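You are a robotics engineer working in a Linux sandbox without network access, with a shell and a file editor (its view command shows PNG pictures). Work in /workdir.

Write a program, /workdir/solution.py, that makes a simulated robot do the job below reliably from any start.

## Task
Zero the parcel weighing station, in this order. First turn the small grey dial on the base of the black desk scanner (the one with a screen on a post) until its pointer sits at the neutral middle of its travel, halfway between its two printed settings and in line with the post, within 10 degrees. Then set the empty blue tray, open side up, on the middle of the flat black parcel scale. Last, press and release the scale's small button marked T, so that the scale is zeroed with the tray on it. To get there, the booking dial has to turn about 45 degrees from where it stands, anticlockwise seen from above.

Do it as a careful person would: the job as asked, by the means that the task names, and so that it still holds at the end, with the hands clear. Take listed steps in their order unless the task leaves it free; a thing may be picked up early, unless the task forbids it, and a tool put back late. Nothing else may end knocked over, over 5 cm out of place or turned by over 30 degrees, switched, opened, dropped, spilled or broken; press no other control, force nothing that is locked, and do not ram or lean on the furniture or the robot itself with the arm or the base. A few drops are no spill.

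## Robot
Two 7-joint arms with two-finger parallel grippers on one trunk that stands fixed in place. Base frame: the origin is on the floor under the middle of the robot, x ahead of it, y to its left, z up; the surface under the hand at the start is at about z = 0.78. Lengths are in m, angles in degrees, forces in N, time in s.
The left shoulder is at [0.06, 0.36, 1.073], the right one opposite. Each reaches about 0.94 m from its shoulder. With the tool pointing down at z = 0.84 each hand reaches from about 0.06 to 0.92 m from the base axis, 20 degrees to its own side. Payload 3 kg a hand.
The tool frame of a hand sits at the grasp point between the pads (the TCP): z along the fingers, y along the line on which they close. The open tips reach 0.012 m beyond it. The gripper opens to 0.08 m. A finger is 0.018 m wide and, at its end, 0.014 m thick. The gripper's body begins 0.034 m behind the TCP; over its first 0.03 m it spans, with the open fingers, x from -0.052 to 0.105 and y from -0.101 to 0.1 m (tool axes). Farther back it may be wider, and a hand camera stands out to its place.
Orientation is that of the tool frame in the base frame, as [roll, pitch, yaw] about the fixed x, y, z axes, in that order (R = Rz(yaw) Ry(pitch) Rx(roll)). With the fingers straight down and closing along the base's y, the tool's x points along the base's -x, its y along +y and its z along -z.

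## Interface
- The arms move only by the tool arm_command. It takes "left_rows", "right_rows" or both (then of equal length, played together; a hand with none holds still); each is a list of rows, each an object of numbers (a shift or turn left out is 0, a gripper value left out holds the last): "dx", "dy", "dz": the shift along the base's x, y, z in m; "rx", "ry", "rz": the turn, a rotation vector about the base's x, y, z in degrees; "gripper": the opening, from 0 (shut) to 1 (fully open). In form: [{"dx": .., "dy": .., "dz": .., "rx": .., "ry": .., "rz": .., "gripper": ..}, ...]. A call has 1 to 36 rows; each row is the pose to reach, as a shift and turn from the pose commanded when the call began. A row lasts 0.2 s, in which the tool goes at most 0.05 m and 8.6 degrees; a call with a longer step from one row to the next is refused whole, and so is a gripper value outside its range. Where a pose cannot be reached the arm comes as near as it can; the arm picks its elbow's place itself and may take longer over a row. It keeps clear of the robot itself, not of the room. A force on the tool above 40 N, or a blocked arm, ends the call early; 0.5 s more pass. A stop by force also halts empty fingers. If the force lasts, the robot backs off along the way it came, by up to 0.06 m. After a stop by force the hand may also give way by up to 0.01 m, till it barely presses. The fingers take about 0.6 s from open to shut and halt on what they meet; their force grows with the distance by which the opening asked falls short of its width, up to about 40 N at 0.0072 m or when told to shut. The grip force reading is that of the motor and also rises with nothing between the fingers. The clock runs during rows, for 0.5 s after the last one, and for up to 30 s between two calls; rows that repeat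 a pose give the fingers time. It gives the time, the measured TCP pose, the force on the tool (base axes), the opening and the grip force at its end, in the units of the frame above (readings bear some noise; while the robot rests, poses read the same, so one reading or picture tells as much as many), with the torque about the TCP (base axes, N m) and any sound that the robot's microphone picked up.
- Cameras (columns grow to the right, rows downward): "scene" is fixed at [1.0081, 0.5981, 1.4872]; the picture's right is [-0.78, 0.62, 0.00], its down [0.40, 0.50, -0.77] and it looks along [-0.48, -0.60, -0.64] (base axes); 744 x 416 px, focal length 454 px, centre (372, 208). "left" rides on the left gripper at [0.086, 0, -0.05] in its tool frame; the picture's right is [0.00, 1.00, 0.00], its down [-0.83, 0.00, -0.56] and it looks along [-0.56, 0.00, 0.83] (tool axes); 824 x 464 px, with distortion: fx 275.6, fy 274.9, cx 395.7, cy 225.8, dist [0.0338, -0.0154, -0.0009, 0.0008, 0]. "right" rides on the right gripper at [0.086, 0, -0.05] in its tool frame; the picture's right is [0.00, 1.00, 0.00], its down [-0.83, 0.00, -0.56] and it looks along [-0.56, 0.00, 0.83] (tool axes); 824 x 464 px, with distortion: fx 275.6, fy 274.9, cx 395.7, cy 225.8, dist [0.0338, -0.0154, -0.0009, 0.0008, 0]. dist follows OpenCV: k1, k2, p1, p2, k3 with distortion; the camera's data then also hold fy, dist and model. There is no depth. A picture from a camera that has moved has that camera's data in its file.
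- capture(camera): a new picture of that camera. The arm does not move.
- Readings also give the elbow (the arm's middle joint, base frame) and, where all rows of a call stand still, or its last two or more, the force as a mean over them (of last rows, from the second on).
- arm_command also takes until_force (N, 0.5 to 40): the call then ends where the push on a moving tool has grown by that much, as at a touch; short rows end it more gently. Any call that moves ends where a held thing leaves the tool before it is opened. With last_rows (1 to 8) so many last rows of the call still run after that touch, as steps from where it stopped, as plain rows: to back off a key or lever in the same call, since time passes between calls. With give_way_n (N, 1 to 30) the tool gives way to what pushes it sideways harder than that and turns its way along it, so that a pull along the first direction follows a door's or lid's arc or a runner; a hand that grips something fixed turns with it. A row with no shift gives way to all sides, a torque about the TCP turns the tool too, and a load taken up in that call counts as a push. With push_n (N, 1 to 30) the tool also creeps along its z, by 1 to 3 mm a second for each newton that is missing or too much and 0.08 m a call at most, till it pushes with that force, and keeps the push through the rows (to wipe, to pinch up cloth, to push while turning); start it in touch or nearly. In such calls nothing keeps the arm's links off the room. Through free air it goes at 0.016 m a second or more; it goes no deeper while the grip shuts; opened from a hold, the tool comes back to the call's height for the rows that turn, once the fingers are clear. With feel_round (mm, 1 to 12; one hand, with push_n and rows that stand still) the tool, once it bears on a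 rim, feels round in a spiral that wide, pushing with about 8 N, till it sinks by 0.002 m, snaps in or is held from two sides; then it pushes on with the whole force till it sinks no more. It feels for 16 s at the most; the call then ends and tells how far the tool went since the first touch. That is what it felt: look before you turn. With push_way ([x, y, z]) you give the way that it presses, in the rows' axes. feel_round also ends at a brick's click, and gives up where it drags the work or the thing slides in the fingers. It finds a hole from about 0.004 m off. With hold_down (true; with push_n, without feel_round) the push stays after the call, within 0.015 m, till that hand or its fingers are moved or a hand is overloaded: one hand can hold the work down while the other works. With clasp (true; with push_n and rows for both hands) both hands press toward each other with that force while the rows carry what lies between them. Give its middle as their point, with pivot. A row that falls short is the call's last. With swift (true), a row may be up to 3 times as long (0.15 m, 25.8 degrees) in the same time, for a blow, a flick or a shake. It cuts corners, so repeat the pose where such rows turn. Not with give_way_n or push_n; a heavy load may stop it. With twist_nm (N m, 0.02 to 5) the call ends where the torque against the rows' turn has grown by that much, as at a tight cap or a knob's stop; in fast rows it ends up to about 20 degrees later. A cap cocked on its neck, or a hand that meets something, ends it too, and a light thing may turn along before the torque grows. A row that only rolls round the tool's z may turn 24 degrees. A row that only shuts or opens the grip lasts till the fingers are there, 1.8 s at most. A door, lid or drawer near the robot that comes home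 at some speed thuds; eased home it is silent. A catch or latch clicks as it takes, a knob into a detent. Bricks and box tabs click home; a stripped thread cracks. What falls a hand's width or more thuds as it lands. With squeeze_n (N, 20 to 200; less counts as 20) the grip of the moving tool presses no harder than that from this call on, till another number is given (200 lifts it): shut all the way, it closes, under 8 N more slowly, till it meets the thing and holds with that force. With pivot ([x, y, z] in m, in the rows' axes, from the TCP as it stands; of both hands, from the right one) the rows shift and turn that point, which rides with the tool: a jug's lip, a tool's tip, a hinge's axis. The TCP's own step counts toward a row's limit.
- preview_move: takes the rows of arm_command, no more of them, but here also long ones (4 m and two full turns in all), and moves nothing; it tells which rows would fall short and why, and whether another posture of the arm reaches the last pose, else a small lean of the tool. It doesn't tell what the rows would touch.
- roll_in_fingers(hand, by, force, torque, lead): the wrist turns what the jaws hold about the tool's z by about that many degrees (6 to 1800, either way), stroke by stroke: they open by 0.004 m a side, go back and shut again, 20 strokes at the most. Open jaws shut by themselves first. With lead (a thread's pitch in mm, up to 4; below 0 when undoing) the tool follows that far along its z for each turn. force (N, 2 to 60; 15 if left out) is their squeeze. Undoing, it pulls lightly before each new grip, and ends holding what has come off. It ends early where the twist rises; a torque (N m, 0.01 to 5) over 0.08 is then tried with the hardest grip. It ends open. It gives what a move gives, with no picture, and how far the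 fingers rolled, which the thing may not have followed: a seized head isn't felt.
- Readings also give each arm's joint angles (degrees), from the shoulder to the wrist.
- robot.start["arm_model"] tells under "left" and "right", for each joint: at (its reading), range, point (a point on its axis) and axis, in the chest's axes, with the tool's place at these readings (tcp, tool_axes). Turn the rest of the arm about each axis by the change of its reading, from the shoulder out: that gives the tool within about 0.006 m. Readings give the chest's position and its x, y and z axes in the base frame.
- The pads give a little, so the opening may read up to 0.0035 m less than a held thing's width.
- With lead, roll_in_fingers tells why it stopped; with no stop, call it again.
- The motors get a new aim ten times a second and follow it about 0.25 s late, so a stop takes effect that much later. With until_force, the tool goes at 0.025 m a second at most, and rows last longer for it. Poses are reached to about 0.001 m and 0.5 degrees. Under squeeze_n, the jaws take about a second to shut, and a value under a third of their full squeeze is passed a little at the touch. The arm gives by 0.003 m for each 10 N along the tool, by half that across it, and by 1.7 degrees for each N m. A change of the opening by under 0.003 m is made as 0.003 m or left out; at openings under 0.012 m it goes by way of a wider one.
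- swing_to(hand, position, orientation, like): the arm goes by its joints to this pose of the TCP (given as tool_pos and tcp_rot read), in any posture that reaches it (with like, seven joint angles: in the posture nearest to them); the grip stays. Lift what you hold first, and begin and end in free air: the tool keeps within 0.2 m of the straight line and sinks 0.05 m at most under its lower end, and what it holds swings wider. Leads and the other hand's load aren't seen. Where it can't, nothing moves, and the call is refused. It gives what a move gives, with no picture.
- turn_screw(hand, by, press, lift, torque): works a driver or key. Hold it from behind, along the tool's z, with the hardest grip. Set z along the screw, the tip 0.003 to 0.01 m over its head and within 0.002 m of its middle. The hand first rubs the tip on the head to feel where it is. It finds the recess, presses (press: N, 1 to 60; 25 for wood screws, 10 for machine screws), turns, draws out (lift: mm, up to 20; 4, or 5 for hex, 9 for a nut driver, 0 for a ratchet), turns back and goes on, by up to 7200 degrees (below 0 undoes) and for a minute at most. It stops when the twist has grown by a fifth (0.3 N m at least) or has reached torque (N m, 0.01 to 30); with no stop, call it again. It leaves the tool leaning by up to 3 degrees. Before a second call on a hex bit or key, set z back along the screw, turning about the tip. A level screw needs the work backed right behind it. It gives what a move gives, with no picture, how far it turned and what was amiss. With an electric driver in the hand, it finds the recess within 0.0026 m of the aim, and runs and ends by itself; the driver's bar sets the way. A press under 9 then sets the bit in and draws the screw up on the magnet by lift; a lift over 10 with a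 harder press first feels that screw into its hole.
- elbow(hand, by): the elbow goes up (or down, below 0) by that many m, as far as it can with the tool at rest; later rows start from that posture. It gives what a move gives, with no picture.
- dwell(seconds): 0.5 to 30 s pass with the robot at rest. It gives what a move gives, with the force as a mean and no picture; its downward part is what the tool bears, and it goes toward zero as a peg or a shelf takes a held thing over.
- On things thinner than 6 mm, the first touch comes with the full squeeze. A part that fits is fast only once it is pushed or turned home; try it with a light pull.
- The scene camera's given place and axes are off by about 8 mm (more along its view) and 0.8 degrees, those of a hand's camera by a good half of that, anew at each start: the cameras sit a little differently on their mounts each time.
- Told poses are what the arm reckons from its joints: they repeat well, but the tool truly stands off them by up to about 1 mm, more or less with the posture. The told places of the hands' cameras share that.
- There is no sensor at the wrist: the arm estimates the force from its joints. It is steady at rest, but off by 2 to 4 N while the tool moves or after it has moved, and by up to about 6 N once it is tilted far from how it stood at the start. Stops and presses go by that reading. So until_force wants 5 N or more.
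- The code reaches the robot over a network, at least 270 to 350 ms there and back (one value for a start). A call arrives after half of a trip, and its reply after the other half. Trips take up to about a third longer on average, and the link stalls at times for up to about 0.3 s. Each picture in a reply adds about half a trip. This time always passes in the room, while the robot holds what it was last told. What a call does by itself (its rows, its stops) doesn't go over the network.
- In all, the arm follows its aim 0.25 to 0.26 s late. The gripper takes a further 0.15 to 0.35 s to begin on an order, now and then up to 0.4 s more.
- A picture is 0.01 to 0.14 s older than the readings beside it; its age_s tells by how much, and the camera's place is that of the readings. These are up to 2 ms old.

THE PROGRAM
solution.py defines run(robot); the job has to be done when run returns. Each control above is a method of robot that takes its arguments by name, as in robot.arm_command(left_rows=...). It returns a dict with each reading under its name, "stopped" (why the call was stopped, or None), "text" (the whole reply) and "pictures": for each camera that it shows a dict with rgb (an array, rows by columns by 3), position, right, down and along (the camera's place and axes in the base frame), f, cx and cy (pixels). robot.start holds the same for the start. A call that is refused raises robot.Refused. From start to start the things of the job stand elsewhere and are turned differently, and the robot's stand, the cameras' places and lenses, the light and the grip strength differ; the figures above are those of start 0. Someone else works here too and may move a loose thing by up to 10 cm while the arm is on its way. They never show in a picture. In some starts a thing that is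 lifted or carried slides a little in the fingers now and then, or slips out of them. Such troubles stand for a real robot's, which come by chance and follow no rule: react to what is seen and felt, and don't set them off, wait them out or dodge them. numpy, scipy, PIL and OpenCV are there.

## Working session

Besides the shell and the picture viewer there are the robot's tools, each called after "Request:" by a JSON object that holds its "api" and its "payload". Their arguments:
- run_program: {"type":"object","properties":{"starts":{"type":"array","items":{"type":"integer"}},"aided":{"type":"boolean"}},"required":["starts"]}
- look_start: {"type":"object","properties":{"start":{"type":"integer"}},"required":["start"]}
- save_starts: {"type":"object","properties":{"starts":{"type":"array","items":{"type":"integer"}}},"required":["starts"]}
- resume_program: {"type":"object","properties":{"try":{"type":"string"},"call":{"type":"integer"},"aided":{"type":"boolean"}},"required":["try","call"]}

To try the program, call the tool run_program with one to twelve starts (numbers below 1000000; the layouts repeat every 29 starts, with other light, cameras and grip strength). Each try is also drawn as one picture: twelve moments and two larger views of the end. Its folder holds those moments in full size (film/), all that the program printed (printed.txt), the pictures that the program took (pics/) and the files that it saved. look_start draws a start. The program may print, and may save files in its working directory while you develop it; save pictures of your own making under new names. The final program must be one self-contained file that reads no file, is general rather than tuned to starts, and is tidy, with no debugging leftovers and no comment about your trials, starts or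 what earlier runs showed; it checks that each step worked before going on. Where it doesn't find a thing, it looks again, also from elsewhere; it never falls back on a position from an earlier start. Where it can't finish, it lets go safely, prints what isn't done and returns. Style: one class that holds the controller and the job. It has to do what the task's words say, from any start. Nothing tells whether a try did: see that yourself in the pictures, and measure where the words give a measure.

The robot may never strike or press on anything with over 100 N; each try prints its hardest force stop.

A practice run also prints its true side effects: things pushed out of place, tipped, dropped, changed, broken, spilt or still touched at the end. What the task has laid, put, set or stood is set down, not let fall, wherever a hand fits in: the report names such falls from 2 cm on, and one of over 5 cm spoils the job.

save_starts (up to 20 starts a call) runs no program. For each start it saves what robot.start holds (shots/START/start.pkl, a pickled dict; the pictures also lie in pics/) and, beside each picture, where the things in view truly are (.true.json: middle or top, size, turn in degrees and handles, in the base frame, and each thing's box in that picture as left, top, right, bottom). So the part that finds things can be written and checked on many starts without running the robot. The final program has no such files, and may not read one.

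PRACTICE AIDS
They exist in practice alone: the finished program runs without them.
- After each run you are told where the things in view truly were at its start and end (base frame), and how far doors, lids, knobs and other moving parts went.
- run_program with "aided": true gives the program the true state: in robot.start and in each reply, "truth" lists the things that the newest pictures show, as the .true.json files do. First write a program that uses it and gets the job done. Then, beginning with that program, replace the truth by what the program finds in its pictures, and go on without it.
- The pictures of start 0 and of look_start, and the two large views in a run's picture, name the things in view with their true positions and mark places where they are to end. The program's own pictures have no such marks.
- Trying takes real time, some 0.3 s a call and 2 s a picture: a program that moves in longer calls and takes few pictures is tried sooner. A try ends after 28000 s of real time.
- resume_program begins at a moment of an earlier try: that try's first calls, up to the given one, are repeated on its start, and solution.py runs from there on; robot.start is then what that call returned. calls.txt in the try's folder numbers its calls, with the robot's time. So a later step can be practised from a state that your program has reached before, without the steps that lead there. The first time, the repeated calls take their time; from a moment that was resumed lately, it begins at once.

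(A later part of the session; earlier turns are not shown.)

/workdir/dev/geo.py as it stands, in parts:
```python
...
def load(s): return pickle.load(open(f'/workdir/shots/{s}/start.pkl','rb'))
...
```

View /workdir/runs/006_start12/film.png

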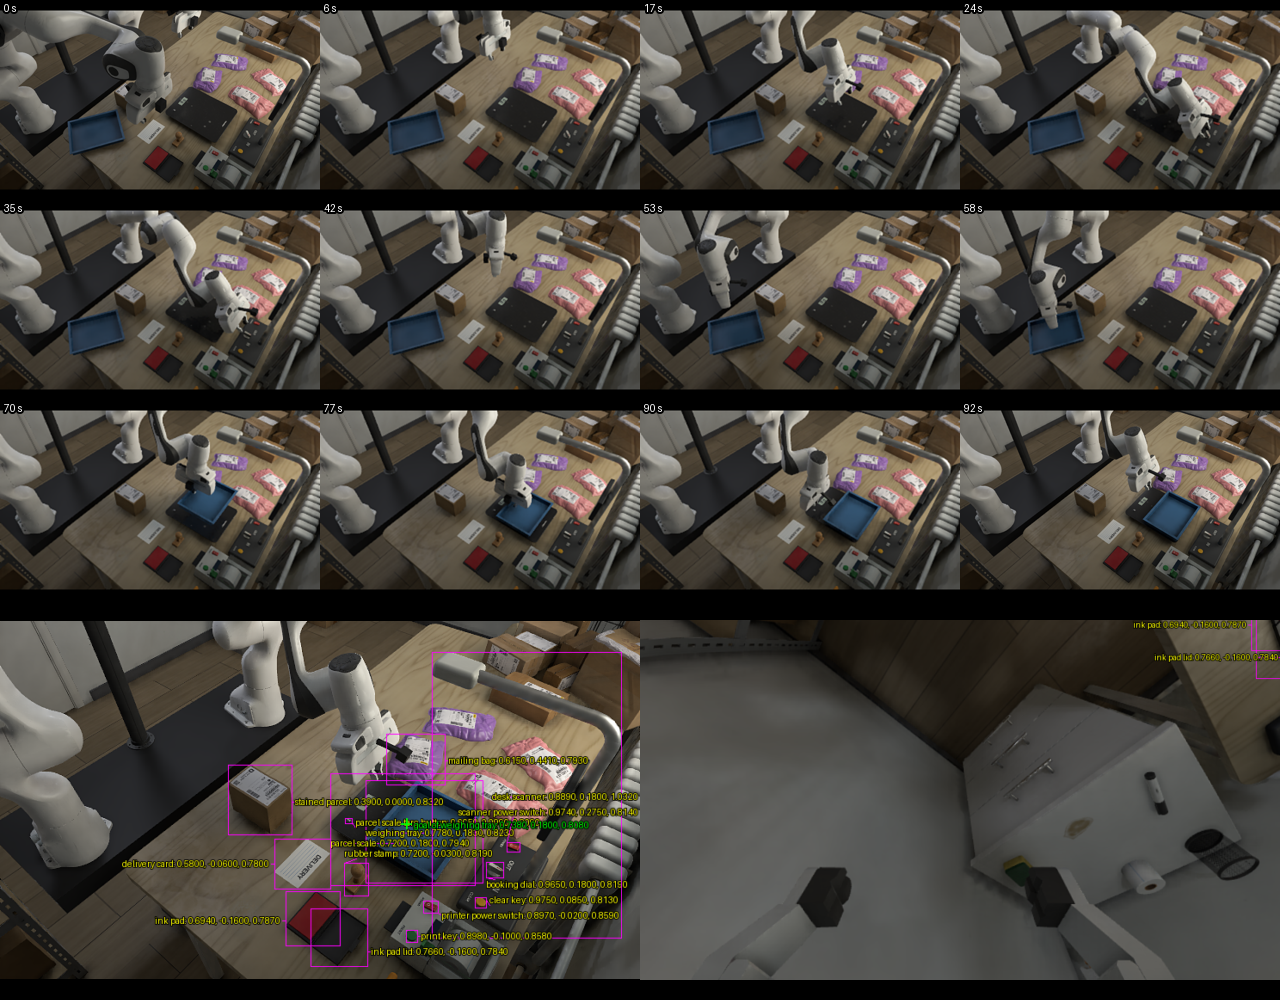

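```bash
cd /workdir && ls && ls dev runs && cat dev/base.py dev/geo.py dev/zoom.py dev/mont.py && cat solution.py | tail -150
```

```text
dev
pics
runs
shots
solution.py
start0
v
dev:
ba.py
base.py
c1.npy
geo.py
kin.py
mont.py
zoom.py

runs:
003_start1
004_start1
005_start1
006_start10
006_start11
006_start12
006_start13
006_start2
006_start3
006_start4
006_start5
006_start6
006_start7
006_start8
006_start9
import time, pickle
import numpy as np
from scipy.spatial.transform import Rotation as Rot
np.set_printoptions(precision=4,suppress=True,linewidth=150)
def tool(az,tilt,roll=0):
    return (Rot.from_euler('z',az,degrees=True)*Rot.from_euler('y',-tilt,degrees=True)*Rot.from_euler('x',180,degrees=True)*Rot.from_euler('z',roll,degrees=True)).as_matrix()
class X:
    def __init__(s,robot):
        s.r=robot; s.last=robot.start; s.n=0; s.log=[]
    def pose(s,h):
        return np.array(s.last[h+'_tool_pos']),Rot.from_euler('xyz',s.last[h+'_tcp_rot'],degrees=True).as_matrix()
    def rows(s,h,p,R=None,rv=None,step=0.04,turn=7.5,grip=None):
        p0,R0=s.pose(h); d=np.array(p)-p0
        if rv is None: rv=np.zeros(3) if R is None else Rot.from_matrix(R@R0.T).as_rotvec(degrees=True)
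        rv=np.array(rv,float)
        n=int(max(1,np.ceil(np.linalg.norm(d)/step),np.ceil(np.linalg.norm(rv)/turn)))
        out=[]
        for k in range(1,n+1):
            r=dict(zip(['dx','dy','dz','rx','ry','rz'],map(float,np.r_[d,rv]*k/n)))
            if grip is not None: r['gripper']=grip
            out.append(r)
        return out
    def go(s,h,p,R=None,rv=None,step=0.04,turn=7.5,grip=None,hold=0,**kw):
        rows=s.rows(h,p,R,rv,step,turn,grip); rows+=rows[-1:]*hold
        s.last=s.r.arm_command(**{h+'_rows':rows},**kw); s.show(h); return s.last
    def show(s,h):
        L=s.last
        print('t',L['t'],h,L[h+'_tool_pos'],L[h+'_tcp_rot'],'F',L[h+'_wrist_force'],'T',L[h+'_torque'],'w',L[h+'_gripper_width'],L[h+'_grip_force'],'q',L[h+'_joint angles'],'stop',L['stopped'],'pics',list(L.get('pictures',{})))
        extra=[l for l in L['text'].split('\n') if not l.startswith(('left_','right_','t:','chest','left joints','right joints'))]
        if extra: print('   ',extra)
    def snap(s,cam,name):
        r=s.r.capture(camera=cam); s.log.append((name,cam,r))
        pickle.dump(s.log,open('log.pkl','wb')); return r
def truth(r,name):
    for t in r.get('truth',[]):
        if t['name']==name: return t
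import pickle,json,numpy as np,cv2
def load(s): return pickle.load(open(f'/workdir/shots/{s}/start.pkl','rb'))
def truth(s):
    T={}
    for c in ['scene','left','right']:
        for t in json.load(open(f'/workdir/shots/{s}/pics/000_{c}.true.json'))['things']: T.setdefault(t['name'],t)
    return T
def KD(p):
    K=np.array([[p['f'],0,p['cx']],[0,p.get('fy',p['f']),p['cy']],[0,0,1.]]); D=np.array(p.get('dist',[0]*5),float); return K,D
def ray(p,u,v):
    K,D=KD(p); x,y=cv2.undistortPoints(np.array([[[u,v]]],float),K,D)[0,0]
    d=x*np.array(p['right'])+y*np.array(p['down'])+np.array(p['along']); return np.array(p['position']),d/np.linalg.norm(d)
def hit(p,u,v,ax,val):
    o,d=ray(p,u,v); return o+d*(val-o[ax])/d[ax]
def proj(p,P):
    K,D=KD(p); R=np.array([p['right'],p['down'],p['along']]); Q=(np.atleast_2d(P)-p['position'])@R.T
    return cv2.projectPoints(Q.reshape(-1,1,3),np.zeros(3),np.zeros(3),K,D)[0][:,0]
import cv2,numpy as np,sys
def zoom(f,x0,y0,x1,y1,s,grid=20,gain=1.0):
    im=cv2.imread(f)[y0:y1,x0:x1]
    im=np.clip(im.astype(float)*gain,0,255).astype(np.uint8)
    im=cv2.resize(im,None,fx=s,fy=s,interpolation=cv2.INTER_CUBIC)
    if grid:
        for x in range((x0//grid+1)*grid,x1,grid):
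            X=int((x-x0+0.5)*s); cv2.line(im,(X,0),(X,8),(0,255,255),1); cv2.putText(im,str(x),(X-12,20),0,0.35,(0,255,255),1)
        for y in range((y0//grid+1)*grid,y1,grid):
            Y=int((y-y0+0.5)*s); cv2.line(im,(0,Y),(8,Y),(0,255,255),1); cv2.putText(im,str(y),(10,Y+4),0,0.35,(0,255,255),1)
        for x in range((x0//grid+1)*grid,x1,grid):
            for y in range((y0//grid+1)*grid,y1,grid):
                cv2.circle(im,(int((x-x0+0.5)*s),int((y-y0+0.5)*s)),1,(0,255,255),-1)
    return im
def side(ims,out):
    h=max(i.shape[0] for i in ims)
    cv2.imwrite(out,np.hstack([np.pad(i,((0,h-i.shape[0]),(0,4),(0,0))) for i in ims]))
import cv2,numpy as np,sys
def mont(files,cols,out,scale=1.0):
    ims=[cv2.imread(f) for f in files]
    ims=[cv2.resize(i,None,fx=scale,fy=scale,interpolation=cv2.INTER_AREA) for i in ims]
    h=max(i.shape[0] for i in ims);w=max(i.shape[1] for i in ims)
    rows=(len(ims)+cols-1)//cols
    M=np.zeros((rows*h,cols*w,3),np.uint8)
    for k,i in enumerate(ims):
        M[(k//cols)*h:(k//cols)*h+i.shape[0],(k%cols)*w:(k%cols)*w+i.shape[1]]=i
    cv2.imwrite(out,M)
if __name__=='__main__':
    mont([f'shots/{s}/pics/000_scene.png' for s in range(1,10)],3,'v/a.png',0.9)
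    mont([f'shots/{s}/pics/000_left.png' for s in range(1,10)],3,'v/b.png',0.8)
import time, pickle
import numpy as np
from scipy.spatial.transform import Rotation as Rot
np.set_printoptions(precision=4,suppress=True,linewidth=150)
def tool(az,tilt,roll=0):
    return (Rot.from_euler('z',az,degrees=True)*Rot.from_euler('y',-tilt,degrees=True)*Rot.from_euler('x',180,degrees=True)*Rot.from_euler('z',roll,degrees=True)).as_matrix()
class X:
    def __init__(s,robot):
        s.r=robot; s.last=robot.start; s.n=0; s.log=[]
    def pose(s,h):
        return np.array(s.last[h+'_tool_pos']),Rot.from_euler('xyz',s.last[h+'_tcp_rot'],degrees=True).as_matrix()
    def rows(s,h,p,R=None,rv=None,step=0.04,turn=7.5,grip=None):
        p0,R0=s.pose(h); d=np.array(p)-p0
        if rv is None: rv=np.zeros(3) if R is None else Rot.from_matrix(R@R0.T).as_rotvec(degrees=True)
        rv=np.array(rv,float)
        n=int(max(1,np.ceil(np.linalg.norm(d)/step),np.ceil(np.linalg.norm(rv)/turn)))
        out=[]
        for k in range(1,n+1):
            r=dict(zip(['dx','dy','dz','rx','ry','rz'],map(float,np.r_[d,rv]*k/n)))
            if grip is not None: r['gripper']=grip
            out.append(r)
        return out
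    def go(s,h,p,R=None,rv=None,step=0.04,turn=7.5,grip=None,hold=0,**kw):
        rows=s.rows(h,p,R,rv,step,turn,grip); rows+=rows[-1:]*hold
        s.last=s.r.arm_command(**{h+'_rows':rows},**kw); s.show(h); return s.last
    def show(s,h):
        L=s.last
        print('t',L['t'],h,L[h+'_tool_pos'],L[h+'_tcp_rot'],'F',L[h+'_wrist_force'],'T',L[h+'_torque'],'w',L[h+'_gripper_width'],L[h+'_grip_force'],'q',L[h+'_joint angles'],'stop',L['stopped'],'pics',list(L.get('pictures',{})))
        extra=[l for l in L['text'].split('\n') if not l.startswith(('left_','right_','t:','chest','left joints','right joints'))]
        if extra: print('   ',extra)
    def snap(s,cam,name):
        r=s.r.capture(camera=cam); s.log.append((name,cam,r))
        pickle.dump(s.log,open('log.pkl','wb')); return r
def truth(r,name):
    for t in r.get('truth',[]):
        if t['name']==name: return t
def wrap(a): return (a+180)%360-180
def run(robot):
    x=X(robot)
    def tr(n='weighing tray'):
        t=truth(x.last,n)
        print('   ',n,t and (t['centre'],t.get('yaw'),t.get('tilt'),t.get('foot_top_z'),t.get('now'))); return t
    pan=np.array(truth(robot.start,'parcel scale pan')['top']); B=np.array(truth(robot.start,'parcel scale tare button')['centre'])
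    D=pan+[0.227,0,0.011]; t0=tr()
    x.go('right',[0.40,-0.66,1.17],rv=[0,0,-50])
    x.go('left',[0.52,0.22,1.06],tool(180,-12))
    x.snap('left','survey')
    x.go('left',[0.48,0.33,1.02],tool(180,0))
    x.go('left',[0.48,0.33,1.02],rv=[0,0,-180],turn=15)
    x.go('left',[0.50,0.33,1.0],tool(0,18))
    x.snap('left','pads')
    x.go('left',[B[0]+0.03,D[1]-0.02,0.93],tool(0,22))
    x.snap('left','scale')
    x.go('left',[0.72,D[1],0.92],tool(0,25))
    x.go('left',[D[0]-0.11,D[1],0.90],tool(0,38))
    x.snap('left','far')
    x.go('left',[D[0]-0.035,D[1],0.865],tool(0,45),step=0.02,grip=0.5)
    x.snap('left','near')
    x.go('left',[D[0]-0.017,D[1],0.836],tool(0,45),step=0.006)
    x.go('left',[D[0]-0.017,D[1]-0.005,0.836],tool(0,45),step=0.003)
    x.go('left',[D[0]-0.024,D[1]-0.014,0.836],tool(0,45),step=0.0015,hold=1); tr('booking dial')
    x.go('left',[D[0]-0.018,D[1],0.836],tool(0,45),step=0.004)
    x.snap('left','pushed')
    x.go('left',[D[0]-0.018,D[1],0.836],tool(0,45),step=0.004,hold=6,grip=0,squeeze_n=20); tr('booking dial')
    x.go('left',[D[0]-0.018,D[1],0.836],tool(0,45),step=0.004,hold=3,grip=0.5,squeeze_n=200)
    x.go('left',[D[0]-0.035,D[1],0.865],tool(0,45),step=0.01)
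    x.snap('left','done'); tr('booking dial')
    x.go('left',[0.72,D[1],0.92],tool(0,22),grip=1)
    x.go('left',[0.52,0.2,0.98],tool(40,0))
    x.go('left',[0.52,-0.17,1.07],tool(90,24))
    x.snap('left','s1')
    x.go('left',[0.43,-0.17,1.07],tool(90,24))
    x.snap('left','s2')
    x.go('left',[0.34,-0.17,1.07],tool(90,24))
    x.last['truth']=x.snap('left','s3')['truth']; t=tr()
    C=np.array(t['centre']); P=pan[:2]+[-0.348,-0.18]
    best=None
    for k in (90,-90):
        a=t['yaw']+k; n=np.array([np.cos(np.radians(a)),np.sin(np.radians(a))]); g=C[:2]+n*0.086
        clear=min(np.linalg.norm(np.maximum(abs(g+n*e-P)-[0.07,0.045],0)) for e in (0.03,0.06,0.1))
        for s in (-90,90):
            psi=(a+s+110)%360-110
            if not -75<psi<215: continue
            cost=(clear<0.04)*1000+(s==90)*100+abs(psi-90)*0.2
            if best is None or cost<best[0]: best=(cost,g,psi,s)
    _,g,psi,s=best; print(best)
    x.go('left',[g[0],g[1],1.0],tool(90,0))
    x.go('left',[g[0],g[1],0.95],rv=[0,0,psi-90],grip=0.6)
    x.last['truth']=x.snap('left','above')['truth']; t=tr()
    def aim(t):
        a=psi-s; a=a+wrap(2*(t['yaw']+90-a))/2; n=np.array([np.cos(np.radians(a)),np.sin(np.radians(a))]); return np.array(t['centre'][:2])+n*0.086,a+s
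    g,psi=aim(t)
    x.go('left',[g[0],g[1],0.85],tool(psi,0))
    x.last['truth']=x.snap('left','hover')['truth']; t=tr(); g,psi=aim(t)
    x.go('left',[g[0],g[1],0.85],tool(psi,0))
    x.go('left',[g[0],g[1],0.80],tool(psi,0),step=0.015); tr()
    x.go('left',[g[0],g[1],0.80],tool(psi,0),grip=0,hold=4); tr()
    x.go('left',[g[0],g[1],0.83],tool(psi,0),step=0.01,hold=3); tr()
    x.snap('left','lift')
    x.go('left',[g[0],g[1],0.93],tool(psi,0),step=0.02); tr()
    G=pan[:2]+[0.086*np.sign(s),0]
    mid=np.array([0.53+0.086*np.sign(s),-0.1])
    x.go('left',[mid[0],mid[1],0.93],rv=[0,0,90-psi],step=0.025); tr()
    x.go('left',[G[0],G[1],0.92],tool(90,0),step=0.025); tr()
    x.go('left',[G[0],G[1],0.85],tool(90,0),step=0.015); tr()
    x.snap('left','over')
    if x.last['left_gripper_width']<0.001:
        x.go('left',[0.55,0.05,1.0],tool(90,20)); x.snap('left','lost'); x.snap('scene','lost'); return
    x.go('left',[G[0],G[1],0.826],tool(90,0),step=0.005,until_force=6); tr()
    p,R=x.pose('left')
    x.go('left',p,R,grip=0.5,hold=3); tr()
    x.go('left',p+[0,0,0.07],R,step=0.015); tr()
    x.go('left',[B[0],B[1]+0.05,0.95],tool(45,0),grip=0)
    x.go('left',[B[0]+0.03,B[1]+0.06,0.95],tool(0,22),grip=0)
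    x.snap('left','placed')
    x.go('left',[B[0],B[1],0.85],tool(0,0))
    x.go('left',[B[0],B[1],0.815],tool(0,0),step=0.004,until_force=7,hold=2); tr('parcel scale tare button')
    x.go('left',[B[0],B[1],0.87],tool(0,0),step=0.015)
    x.go('left',[B[0]+0.03,B[1]+0.06,0.95],tool(0,22))
    x.snap('left','end')
```

```bash
cd /workdir && cat dev/kin.py dev/ba.py && cat shots/1/pics/*scene.true.json | head -80
```

```text
import numpy as np
from scipy.spatial.transform import Rotation as Rot
from scipy.optimize import least_squares
class Arm:
    def __init__(s,start,hand):
        m=start['arm_model'][hand]; s.at=np.array(m['at']); s.rng=np.array(m['range'])
        C=np.array(start['chest axes']).T; c=np.array(start['chest position'])
        s.pt=np.array(m['point'])@C.T+c; s.ax=np.array(m['axis'])@C.T; s.ax/=np.linalg.norm(s.ax,axis=1)[:,None]
        s.tcp=C@m['tcp']+c; s.R=C@np.array(m['tool_axes']).T
    def fk(s,q,pts=False):
        R=np.eye(3); t=np.zeros(3); P=[]
        Rs=Rot.from_rotvec(s.ax*np.radians(np.array(q)-s.at)[:,None]).as_matrix()
        for i in range(7):
            P.append(R@s.pt[i]+t)
            t=t+R@(s.pt[i]-Rs[i]@s.pt[i]); R=R@Rs[i]
        return (R@s.tcp+t,R@s.R,np.array(P)) if pts else (R@s.tcp+t,R@s.R)
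    def ik(s,p,R,q0,w=1e-5,margin=3):
        q0=np.clip(np.array(q0,float),s.rng[:,0]+margin+.1,s.rng[:,1]-margin-.1)
        def f(q):
            a,B=s.fk(q); return np.r_[a-p,0.3*Rot.from_matrix(B@R.T).as_rotvec(),w*(q-q0)]
        r=least_squares(f,q0,bounds=(s.rng[:,0]+margin,s.rng[:,1]-margin)); a,B=s.fk(r.x)
        return r.x,np.linalg.norm(a-p),np.degrees(Rot.from_matrix(B@R.T).magnitude())
def tool(az,tilt,roll=0):
    # camera on the far side, fingers leaning by tilt toward azimuth az
    return (Rot.from_euler('z',az,degrees=True)*Rot.from_euler('y',-tilt,degrees=True)*Rot.from_euler('x',180,degrees=True)*Rot.from_euler('z',roll,degrees=True)).as_matrix()
import numpy as np,cv2,pickle,sys
from scipy.spatial.transform import Rotation as Rot
from scipy.optimize import least_squares
from geo import *
def corrected(p,c):
    R=np.array([p['right'],p['down'],p['along']]).T
    U,_,V=np.linalg.svd(R); R=U@V
    q=dict(p); q['position']=np.array(p['position'])+R@c[:3]; R2=R@Rot.from_rotvec(c[3:]).as_matrix()
    q['right'],q['down'],q['along']=R2.T; return q
def rays(p,uv):
    K,D=KD(p); xy=cv2.undistortPoints(np.array(uv,float).reshape(-1,1,2),K,D)[:,0]
    return np.c_[xy,np.ones(len(xy))]
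def tri(ps,uvs):
    A=np.zeros((3,3));b=np.zeros(3)
    for p,uv in zip(ps,uvs):
        o,d=ray(p,*uv); M=np.eye(3)-np.outer(d,d); A+=M;b+=M@o
    X=np.linalg.solve(A,b); return X,[np.round(proj(p,X)[0]-uv,1) for p,uv in zip(ps,uvs)]
def handeye(P):
    sift=cv2.SIFT_create(contrastThreshold=0.02); F=[]
    for p in P:
        g=cv2.cvtColor(p['rgb'],cv2.COLOR_RGB2GRAY); m=np.full(g.shape,255,np.uint8); m[300:,70:320]=0; m[300:,460:700]=0
        k,d=sift.detectAndCompute(g,m); F.append((rays(p,[x.pt for x in k]),d))
    M=[]
    for i in range(len(P)):
        for j in range(i):
            ms=[a for a,b in cv2.BFMatcher().knnMatch(F[i][1],F[j][1],k=2) if a.distance<0.7*b.distance]
            if len(ms)>5: M.append((i,j,F[i][0][[m.queryIdx for m in ms]],F[j][0][[m.trainIdx for m in ms]]))
    def res(c):
        Q=[corrected(p,c) for p in P]; out=[]
        for i,j,a,b in M:
            Ra=np.array([Q[i][k] for k in('right','down','along')]);Rb=np.array([Q[j][k] for k in('right','down','along')])
            A=a@Ra;B=b@Rb;t=Q[j]['position']-Q[i]['position']
            na=np.cross(t,A);nb=np.cross(t,B)
            out.append(275*np.sum(na*B,1)/np.sqrt(np.sum(na**2,1)+np.sum(nb**2,1)))
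        return np.r_[np.concatenate(out),c[:3]/0.005,c[3:]/0.01]
    r=least_squares(res,np.zeros(6),loss='cauchy',f_scale=2,x_scale=0.01); r=least_squares(res,r.x,loss='cauchy',f_scale=.5,x_scale=0.01)
    print('n',len(r.fun),'med',np.median(abs(r.fun)),'before',np.median(abs(res(np.zeros(6)))),'t mm',r.x[:3]*1e3,'rot deg',np.degrees(r.x[3:]))
    return r.x
{"time_s": 0.0, "things": [{"name": "booking dial", "centre": [0.965, 0.18, 0.819], "handles": [[0.965, 0.18, 0.825]], "moves": "turns", "axis": [0.0, 0.0, -1.0], "pivot": [0.965, 0.18, 0.811], "now": 45.0, "shut_open": [-45.0, 45.0], "box": [597, 269, 617, 290]}, {"name": "weighing tray", "centre": [0.401, -0.248, 0.795], "size": [0.25, 0.19, 0.03], "yaw": -100.0, "tilt": 0, "foot_top_z": [0.78, 0.81], "box": [112, 249, 298, 380]}, {"name": "parcel scale pan", "top": [0.738, 0.18, 0.808], "size": [0.226, 0.22], "yaw": -90.0}, {"name": "parcel scale tare button", "centre": [0.605, 0.099, 0.809], "handles": [[0.605, 0.099, 0.811]], "moves": "slides", "axis": [0.0, 0.0, -1.0], "now": -0.0, "shut_open": [0.0, 0.002], "box": [406, 240, 415, 246]}, {"name": "mailing bag", "centre": [0.615, 0.441, 0.793], "size": [0.154, 0.216, 0.026], "yaw": -164.0, "tilt": 0, "foot_top_z": [0.78, 0.806], "box": [449, 163, 516, 210]}, {"name": "ink pad", "centre": [0.693, -0.16, 0.787], "size": [0.11, 0.071, 0.013], "yaw": -90.0, "tilt": 0, "foot_top_z": [0.78, 0.793], "box": [339, 321, 412, 383]}, {"name": "delivery card", "centre": [0.58, -0.06, 0.78], "size": [0.127, 0.076, 0.0], "yaw": -90.0, "tilt": 0, "foot_top_z": [0.78, 0.78], "box": [317, 268, 390, 321]}, {"name": "ink pad lid", "centre": [0.766, -0.16, 0.784], "handles": [[0.806, -0.16, 0.79]], "moves": "turns", "axis": [0.0, 1.0, 0.0], "pivot": [0.73, -0.16, 0.788], "now": 178.0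, "shut_open": [0.0, 178.0], "box": [378, 337, 453, 405]}, {"name": "rubber stamp", "centre": [0.72, -0.03, 0.819], "size": [0.062, 0.032, 0.078], "yaw": -90.0, "tilt": 0, "foot_top_z": [0.78, 0.858], "handles": [[0.72, -0.03, 0.841]], "box": [414, 276, 445, 324]}, {"name": "parcel scale", "centre": [0.72, 0.18, 0.794], "size": [0.25, 0.3, 0.028], "yaw": -90.0, "tilt": 0, "foot_top_z": [0.78, 0.808], "box": [388, 197, 571, 305]}, {"name": "stained parcel", "centre": [0.39, 0.0, 0.832], "size": [0.09, 0.14, 0.105], "yaw": -90.0, "tilt": 0, "foot_top_z": [0.78, 0.885], "box": [253, 183, 335, 266]}, {"name": "print key", "centre": [0.898, -0.1, 0.858], "moves": "slides", "axis": [0.0, 0.0, -1.0], "now": -0.0, "shut_open": [0.0, 0.003], "box": [510, 339, 526, 353]}, {"name": "scanner trigger", "centre": [0.959, -0.25, 0.885], "moves": "slides", "axis": [1.0, 0.0, 0.0], "now": -0.0, "shut_open": [0.0, 0.004]}, {"name": "printer lid latch", "centre": [0.933, -0.105, 0.864], "handles": [[0.926, -0.105, 0.875]], "moves": "slides", "axis": [-1.0, 0.0, 0.0], "now": -0.0, "shut_open": [0.0, 0.006], "box": [531, 340, 554, 368]}, {"name": "printer power switch", "centre": [0.897, -0.02, 0.859], "moves": "turns", "axis": [0.0, 1.0, 0.0], "pivot": [0.898, -0.02, 0.857], "now": -12.0, "shut_open": [-12.0, 12.0], "box": [527, 308, 546, 319]}]}
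```

```bash
cd /workdir && cat > dev/logs.py <<'E'
import pickle,numpy as np,cv2
def L(s):
    return {n:r for n,c,r in pickle.load(open(f'/workdir/runs/006_start{s}/log.pkl','rb'))}
def P(l,n): return l[n]['pictures']['left']
def T(l,n,name):
    for t in l[n].get('truth',[]):
        if t['name']==name: return t
def sheet(ims,cols,out,scale=1.0):
    ims=[cv2.resize(i,None,fx=scale,fy=scale,interpolation=cv2.INTER_AREA if scale<1 else cv2.INTER_CUBIC) for i in ims]
    h=max(i.shape[0] for i in ims);w=max(i.shape[1] for i in ims)
    rows=(len(ims)+cols-1)//cols
    M=np.zeros((rows*h,cols*w,3),np.uint8)
    for k,i in enumerate(ims):
        if i.ndim==2: i=np.dstack([i]*3)
        M[(k//cols)*h:(k//cols)*h+i.shape[0],(k%cols)*w:(k%cols)*w+i.shape[1]]=i
    cv2.imwrite(out,M[...,::-1])
E
cd dev && python -c "
from logs import *
l=L(2); print(list(l))
sheet([P(l,n)['rgb'] for n in l][:15],3,'../v/a.png',0.75)
print({k:(v if k!='rgb' else v.shape) for k,v in P(l,'pads').items()})
"
```

```text
['survey', 'pads', 'scale', 'far', 'near', 'pushed', 'done', 's1', 's2', 's3', 'above', 'hover', 'lift', 'over', 'placed', 'end']
{'position': array([0.5657, 0.3302, 1.0751]), 'right': array([ 0.    , -1.    ,  0.0042]), 'down': array([-0.9612,  0.0012,  0.2759]), 'along': array([-0.2759, -0.0041, -0.9612]), 'f': 275.6, 'cx': 395.7, 'cy': 225.8, 'fy': 274.9, 'dist': array([ 0.0338, -0.0154, -0.0009,  0.0008,  0.    ]), 'model': 'radial', 'age_s': 0.045, 'rgb': (464, 824, 3)}
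```

View /workdir/v/a.png

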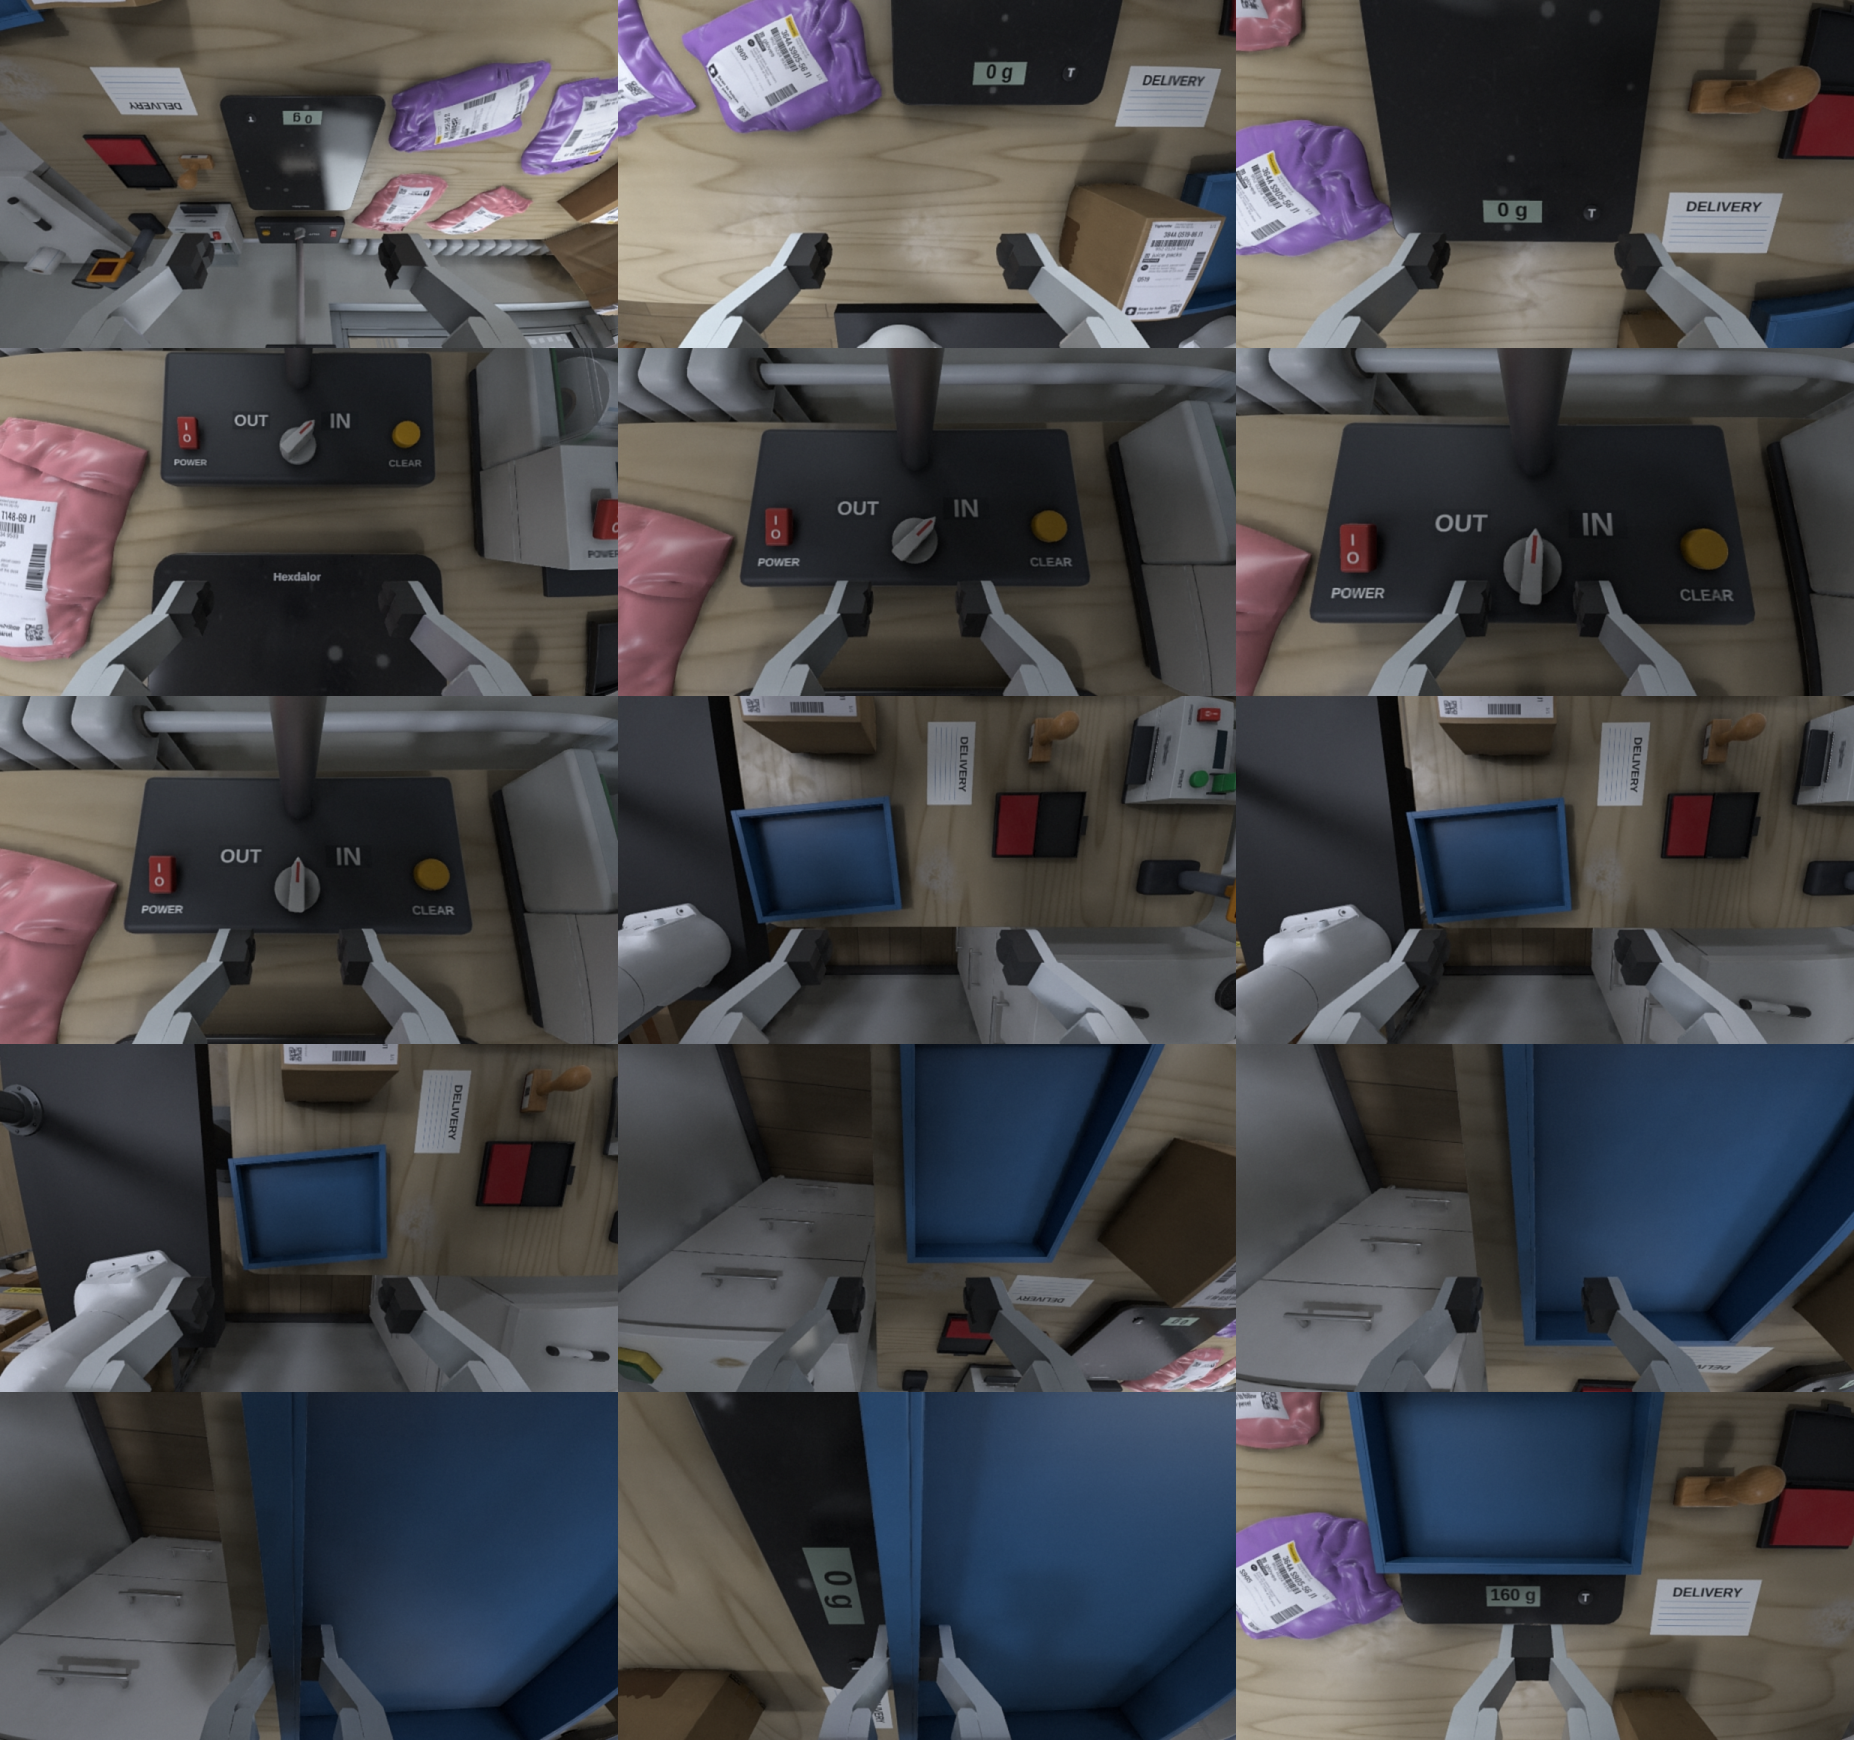

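```bash
cd /workdir/dev && python -c "
from logs import *
ls=[L(s) for s in range(2,14)]
sheet([P(l,'pads')['rgb'] for l in ls],4,'../v/a.png',0.55)
sheet([P(l,'far')['rgb'] for l in ls],4,'../v/b.png',0.55)
sheet([P(l,'s2')['rgb'] for l in ls],4,'../v/c.png',0.55)
for l in ls: p=P(l,'pads'); print(p['f'],p['fy'],p['cx'],p['cy'],p['dist'])
"
```

```text
275.6 274.9 395.7 225.8 [ 0.0338 -0.0154 -0.0009  0.0008  0.    ]
275.6 274.9 395.7 225.8 [ 0.0338 -0.0154 -0.0009  0.0008  0.    ]
275.6 274.9 395.7 225.8 [ 0.0338 -0.0154 -0.0009  0.0008  0.    ]
275.6 274.9 395.7 225.8 [ 0.0338 -0.0154 -0.0009  0.0008  0.    ]
275.6 274.9 395.7 225.8 [ 0.0338 -0.0154 -0.0009  0.0008  0.    ]
275.6 274.9 395.7 225.8 [ 0.0338 -0.0154 -0.0009  0.0008  0.    ]
275.6 274.9 395.7 225.8 [ 0.0338 -0.0154 -0.0009  0.0008  0.    ]
275.6 274.9 395.7 225.8 [ 0.0338 -0.0154 -0.0009  0.0008  0.    ]
275.6 274.9 395.7 225.8 [ 0.0338 -0.0154 -0.0009  0.0008  0.    ]
275.6 274.9 395.7 225.8 [ 0.0338 -0.0154 -0.0009  0.0008  0.    ]
275.6 274.9 395.7 225.8 [ 0.0338 -0.0154 -0.0009  0.0008  0.    ]
275.6 274.9 395.7 225.8 [ 0.0338 -0.0154 -0.0009  0.0008  0.    ]
```

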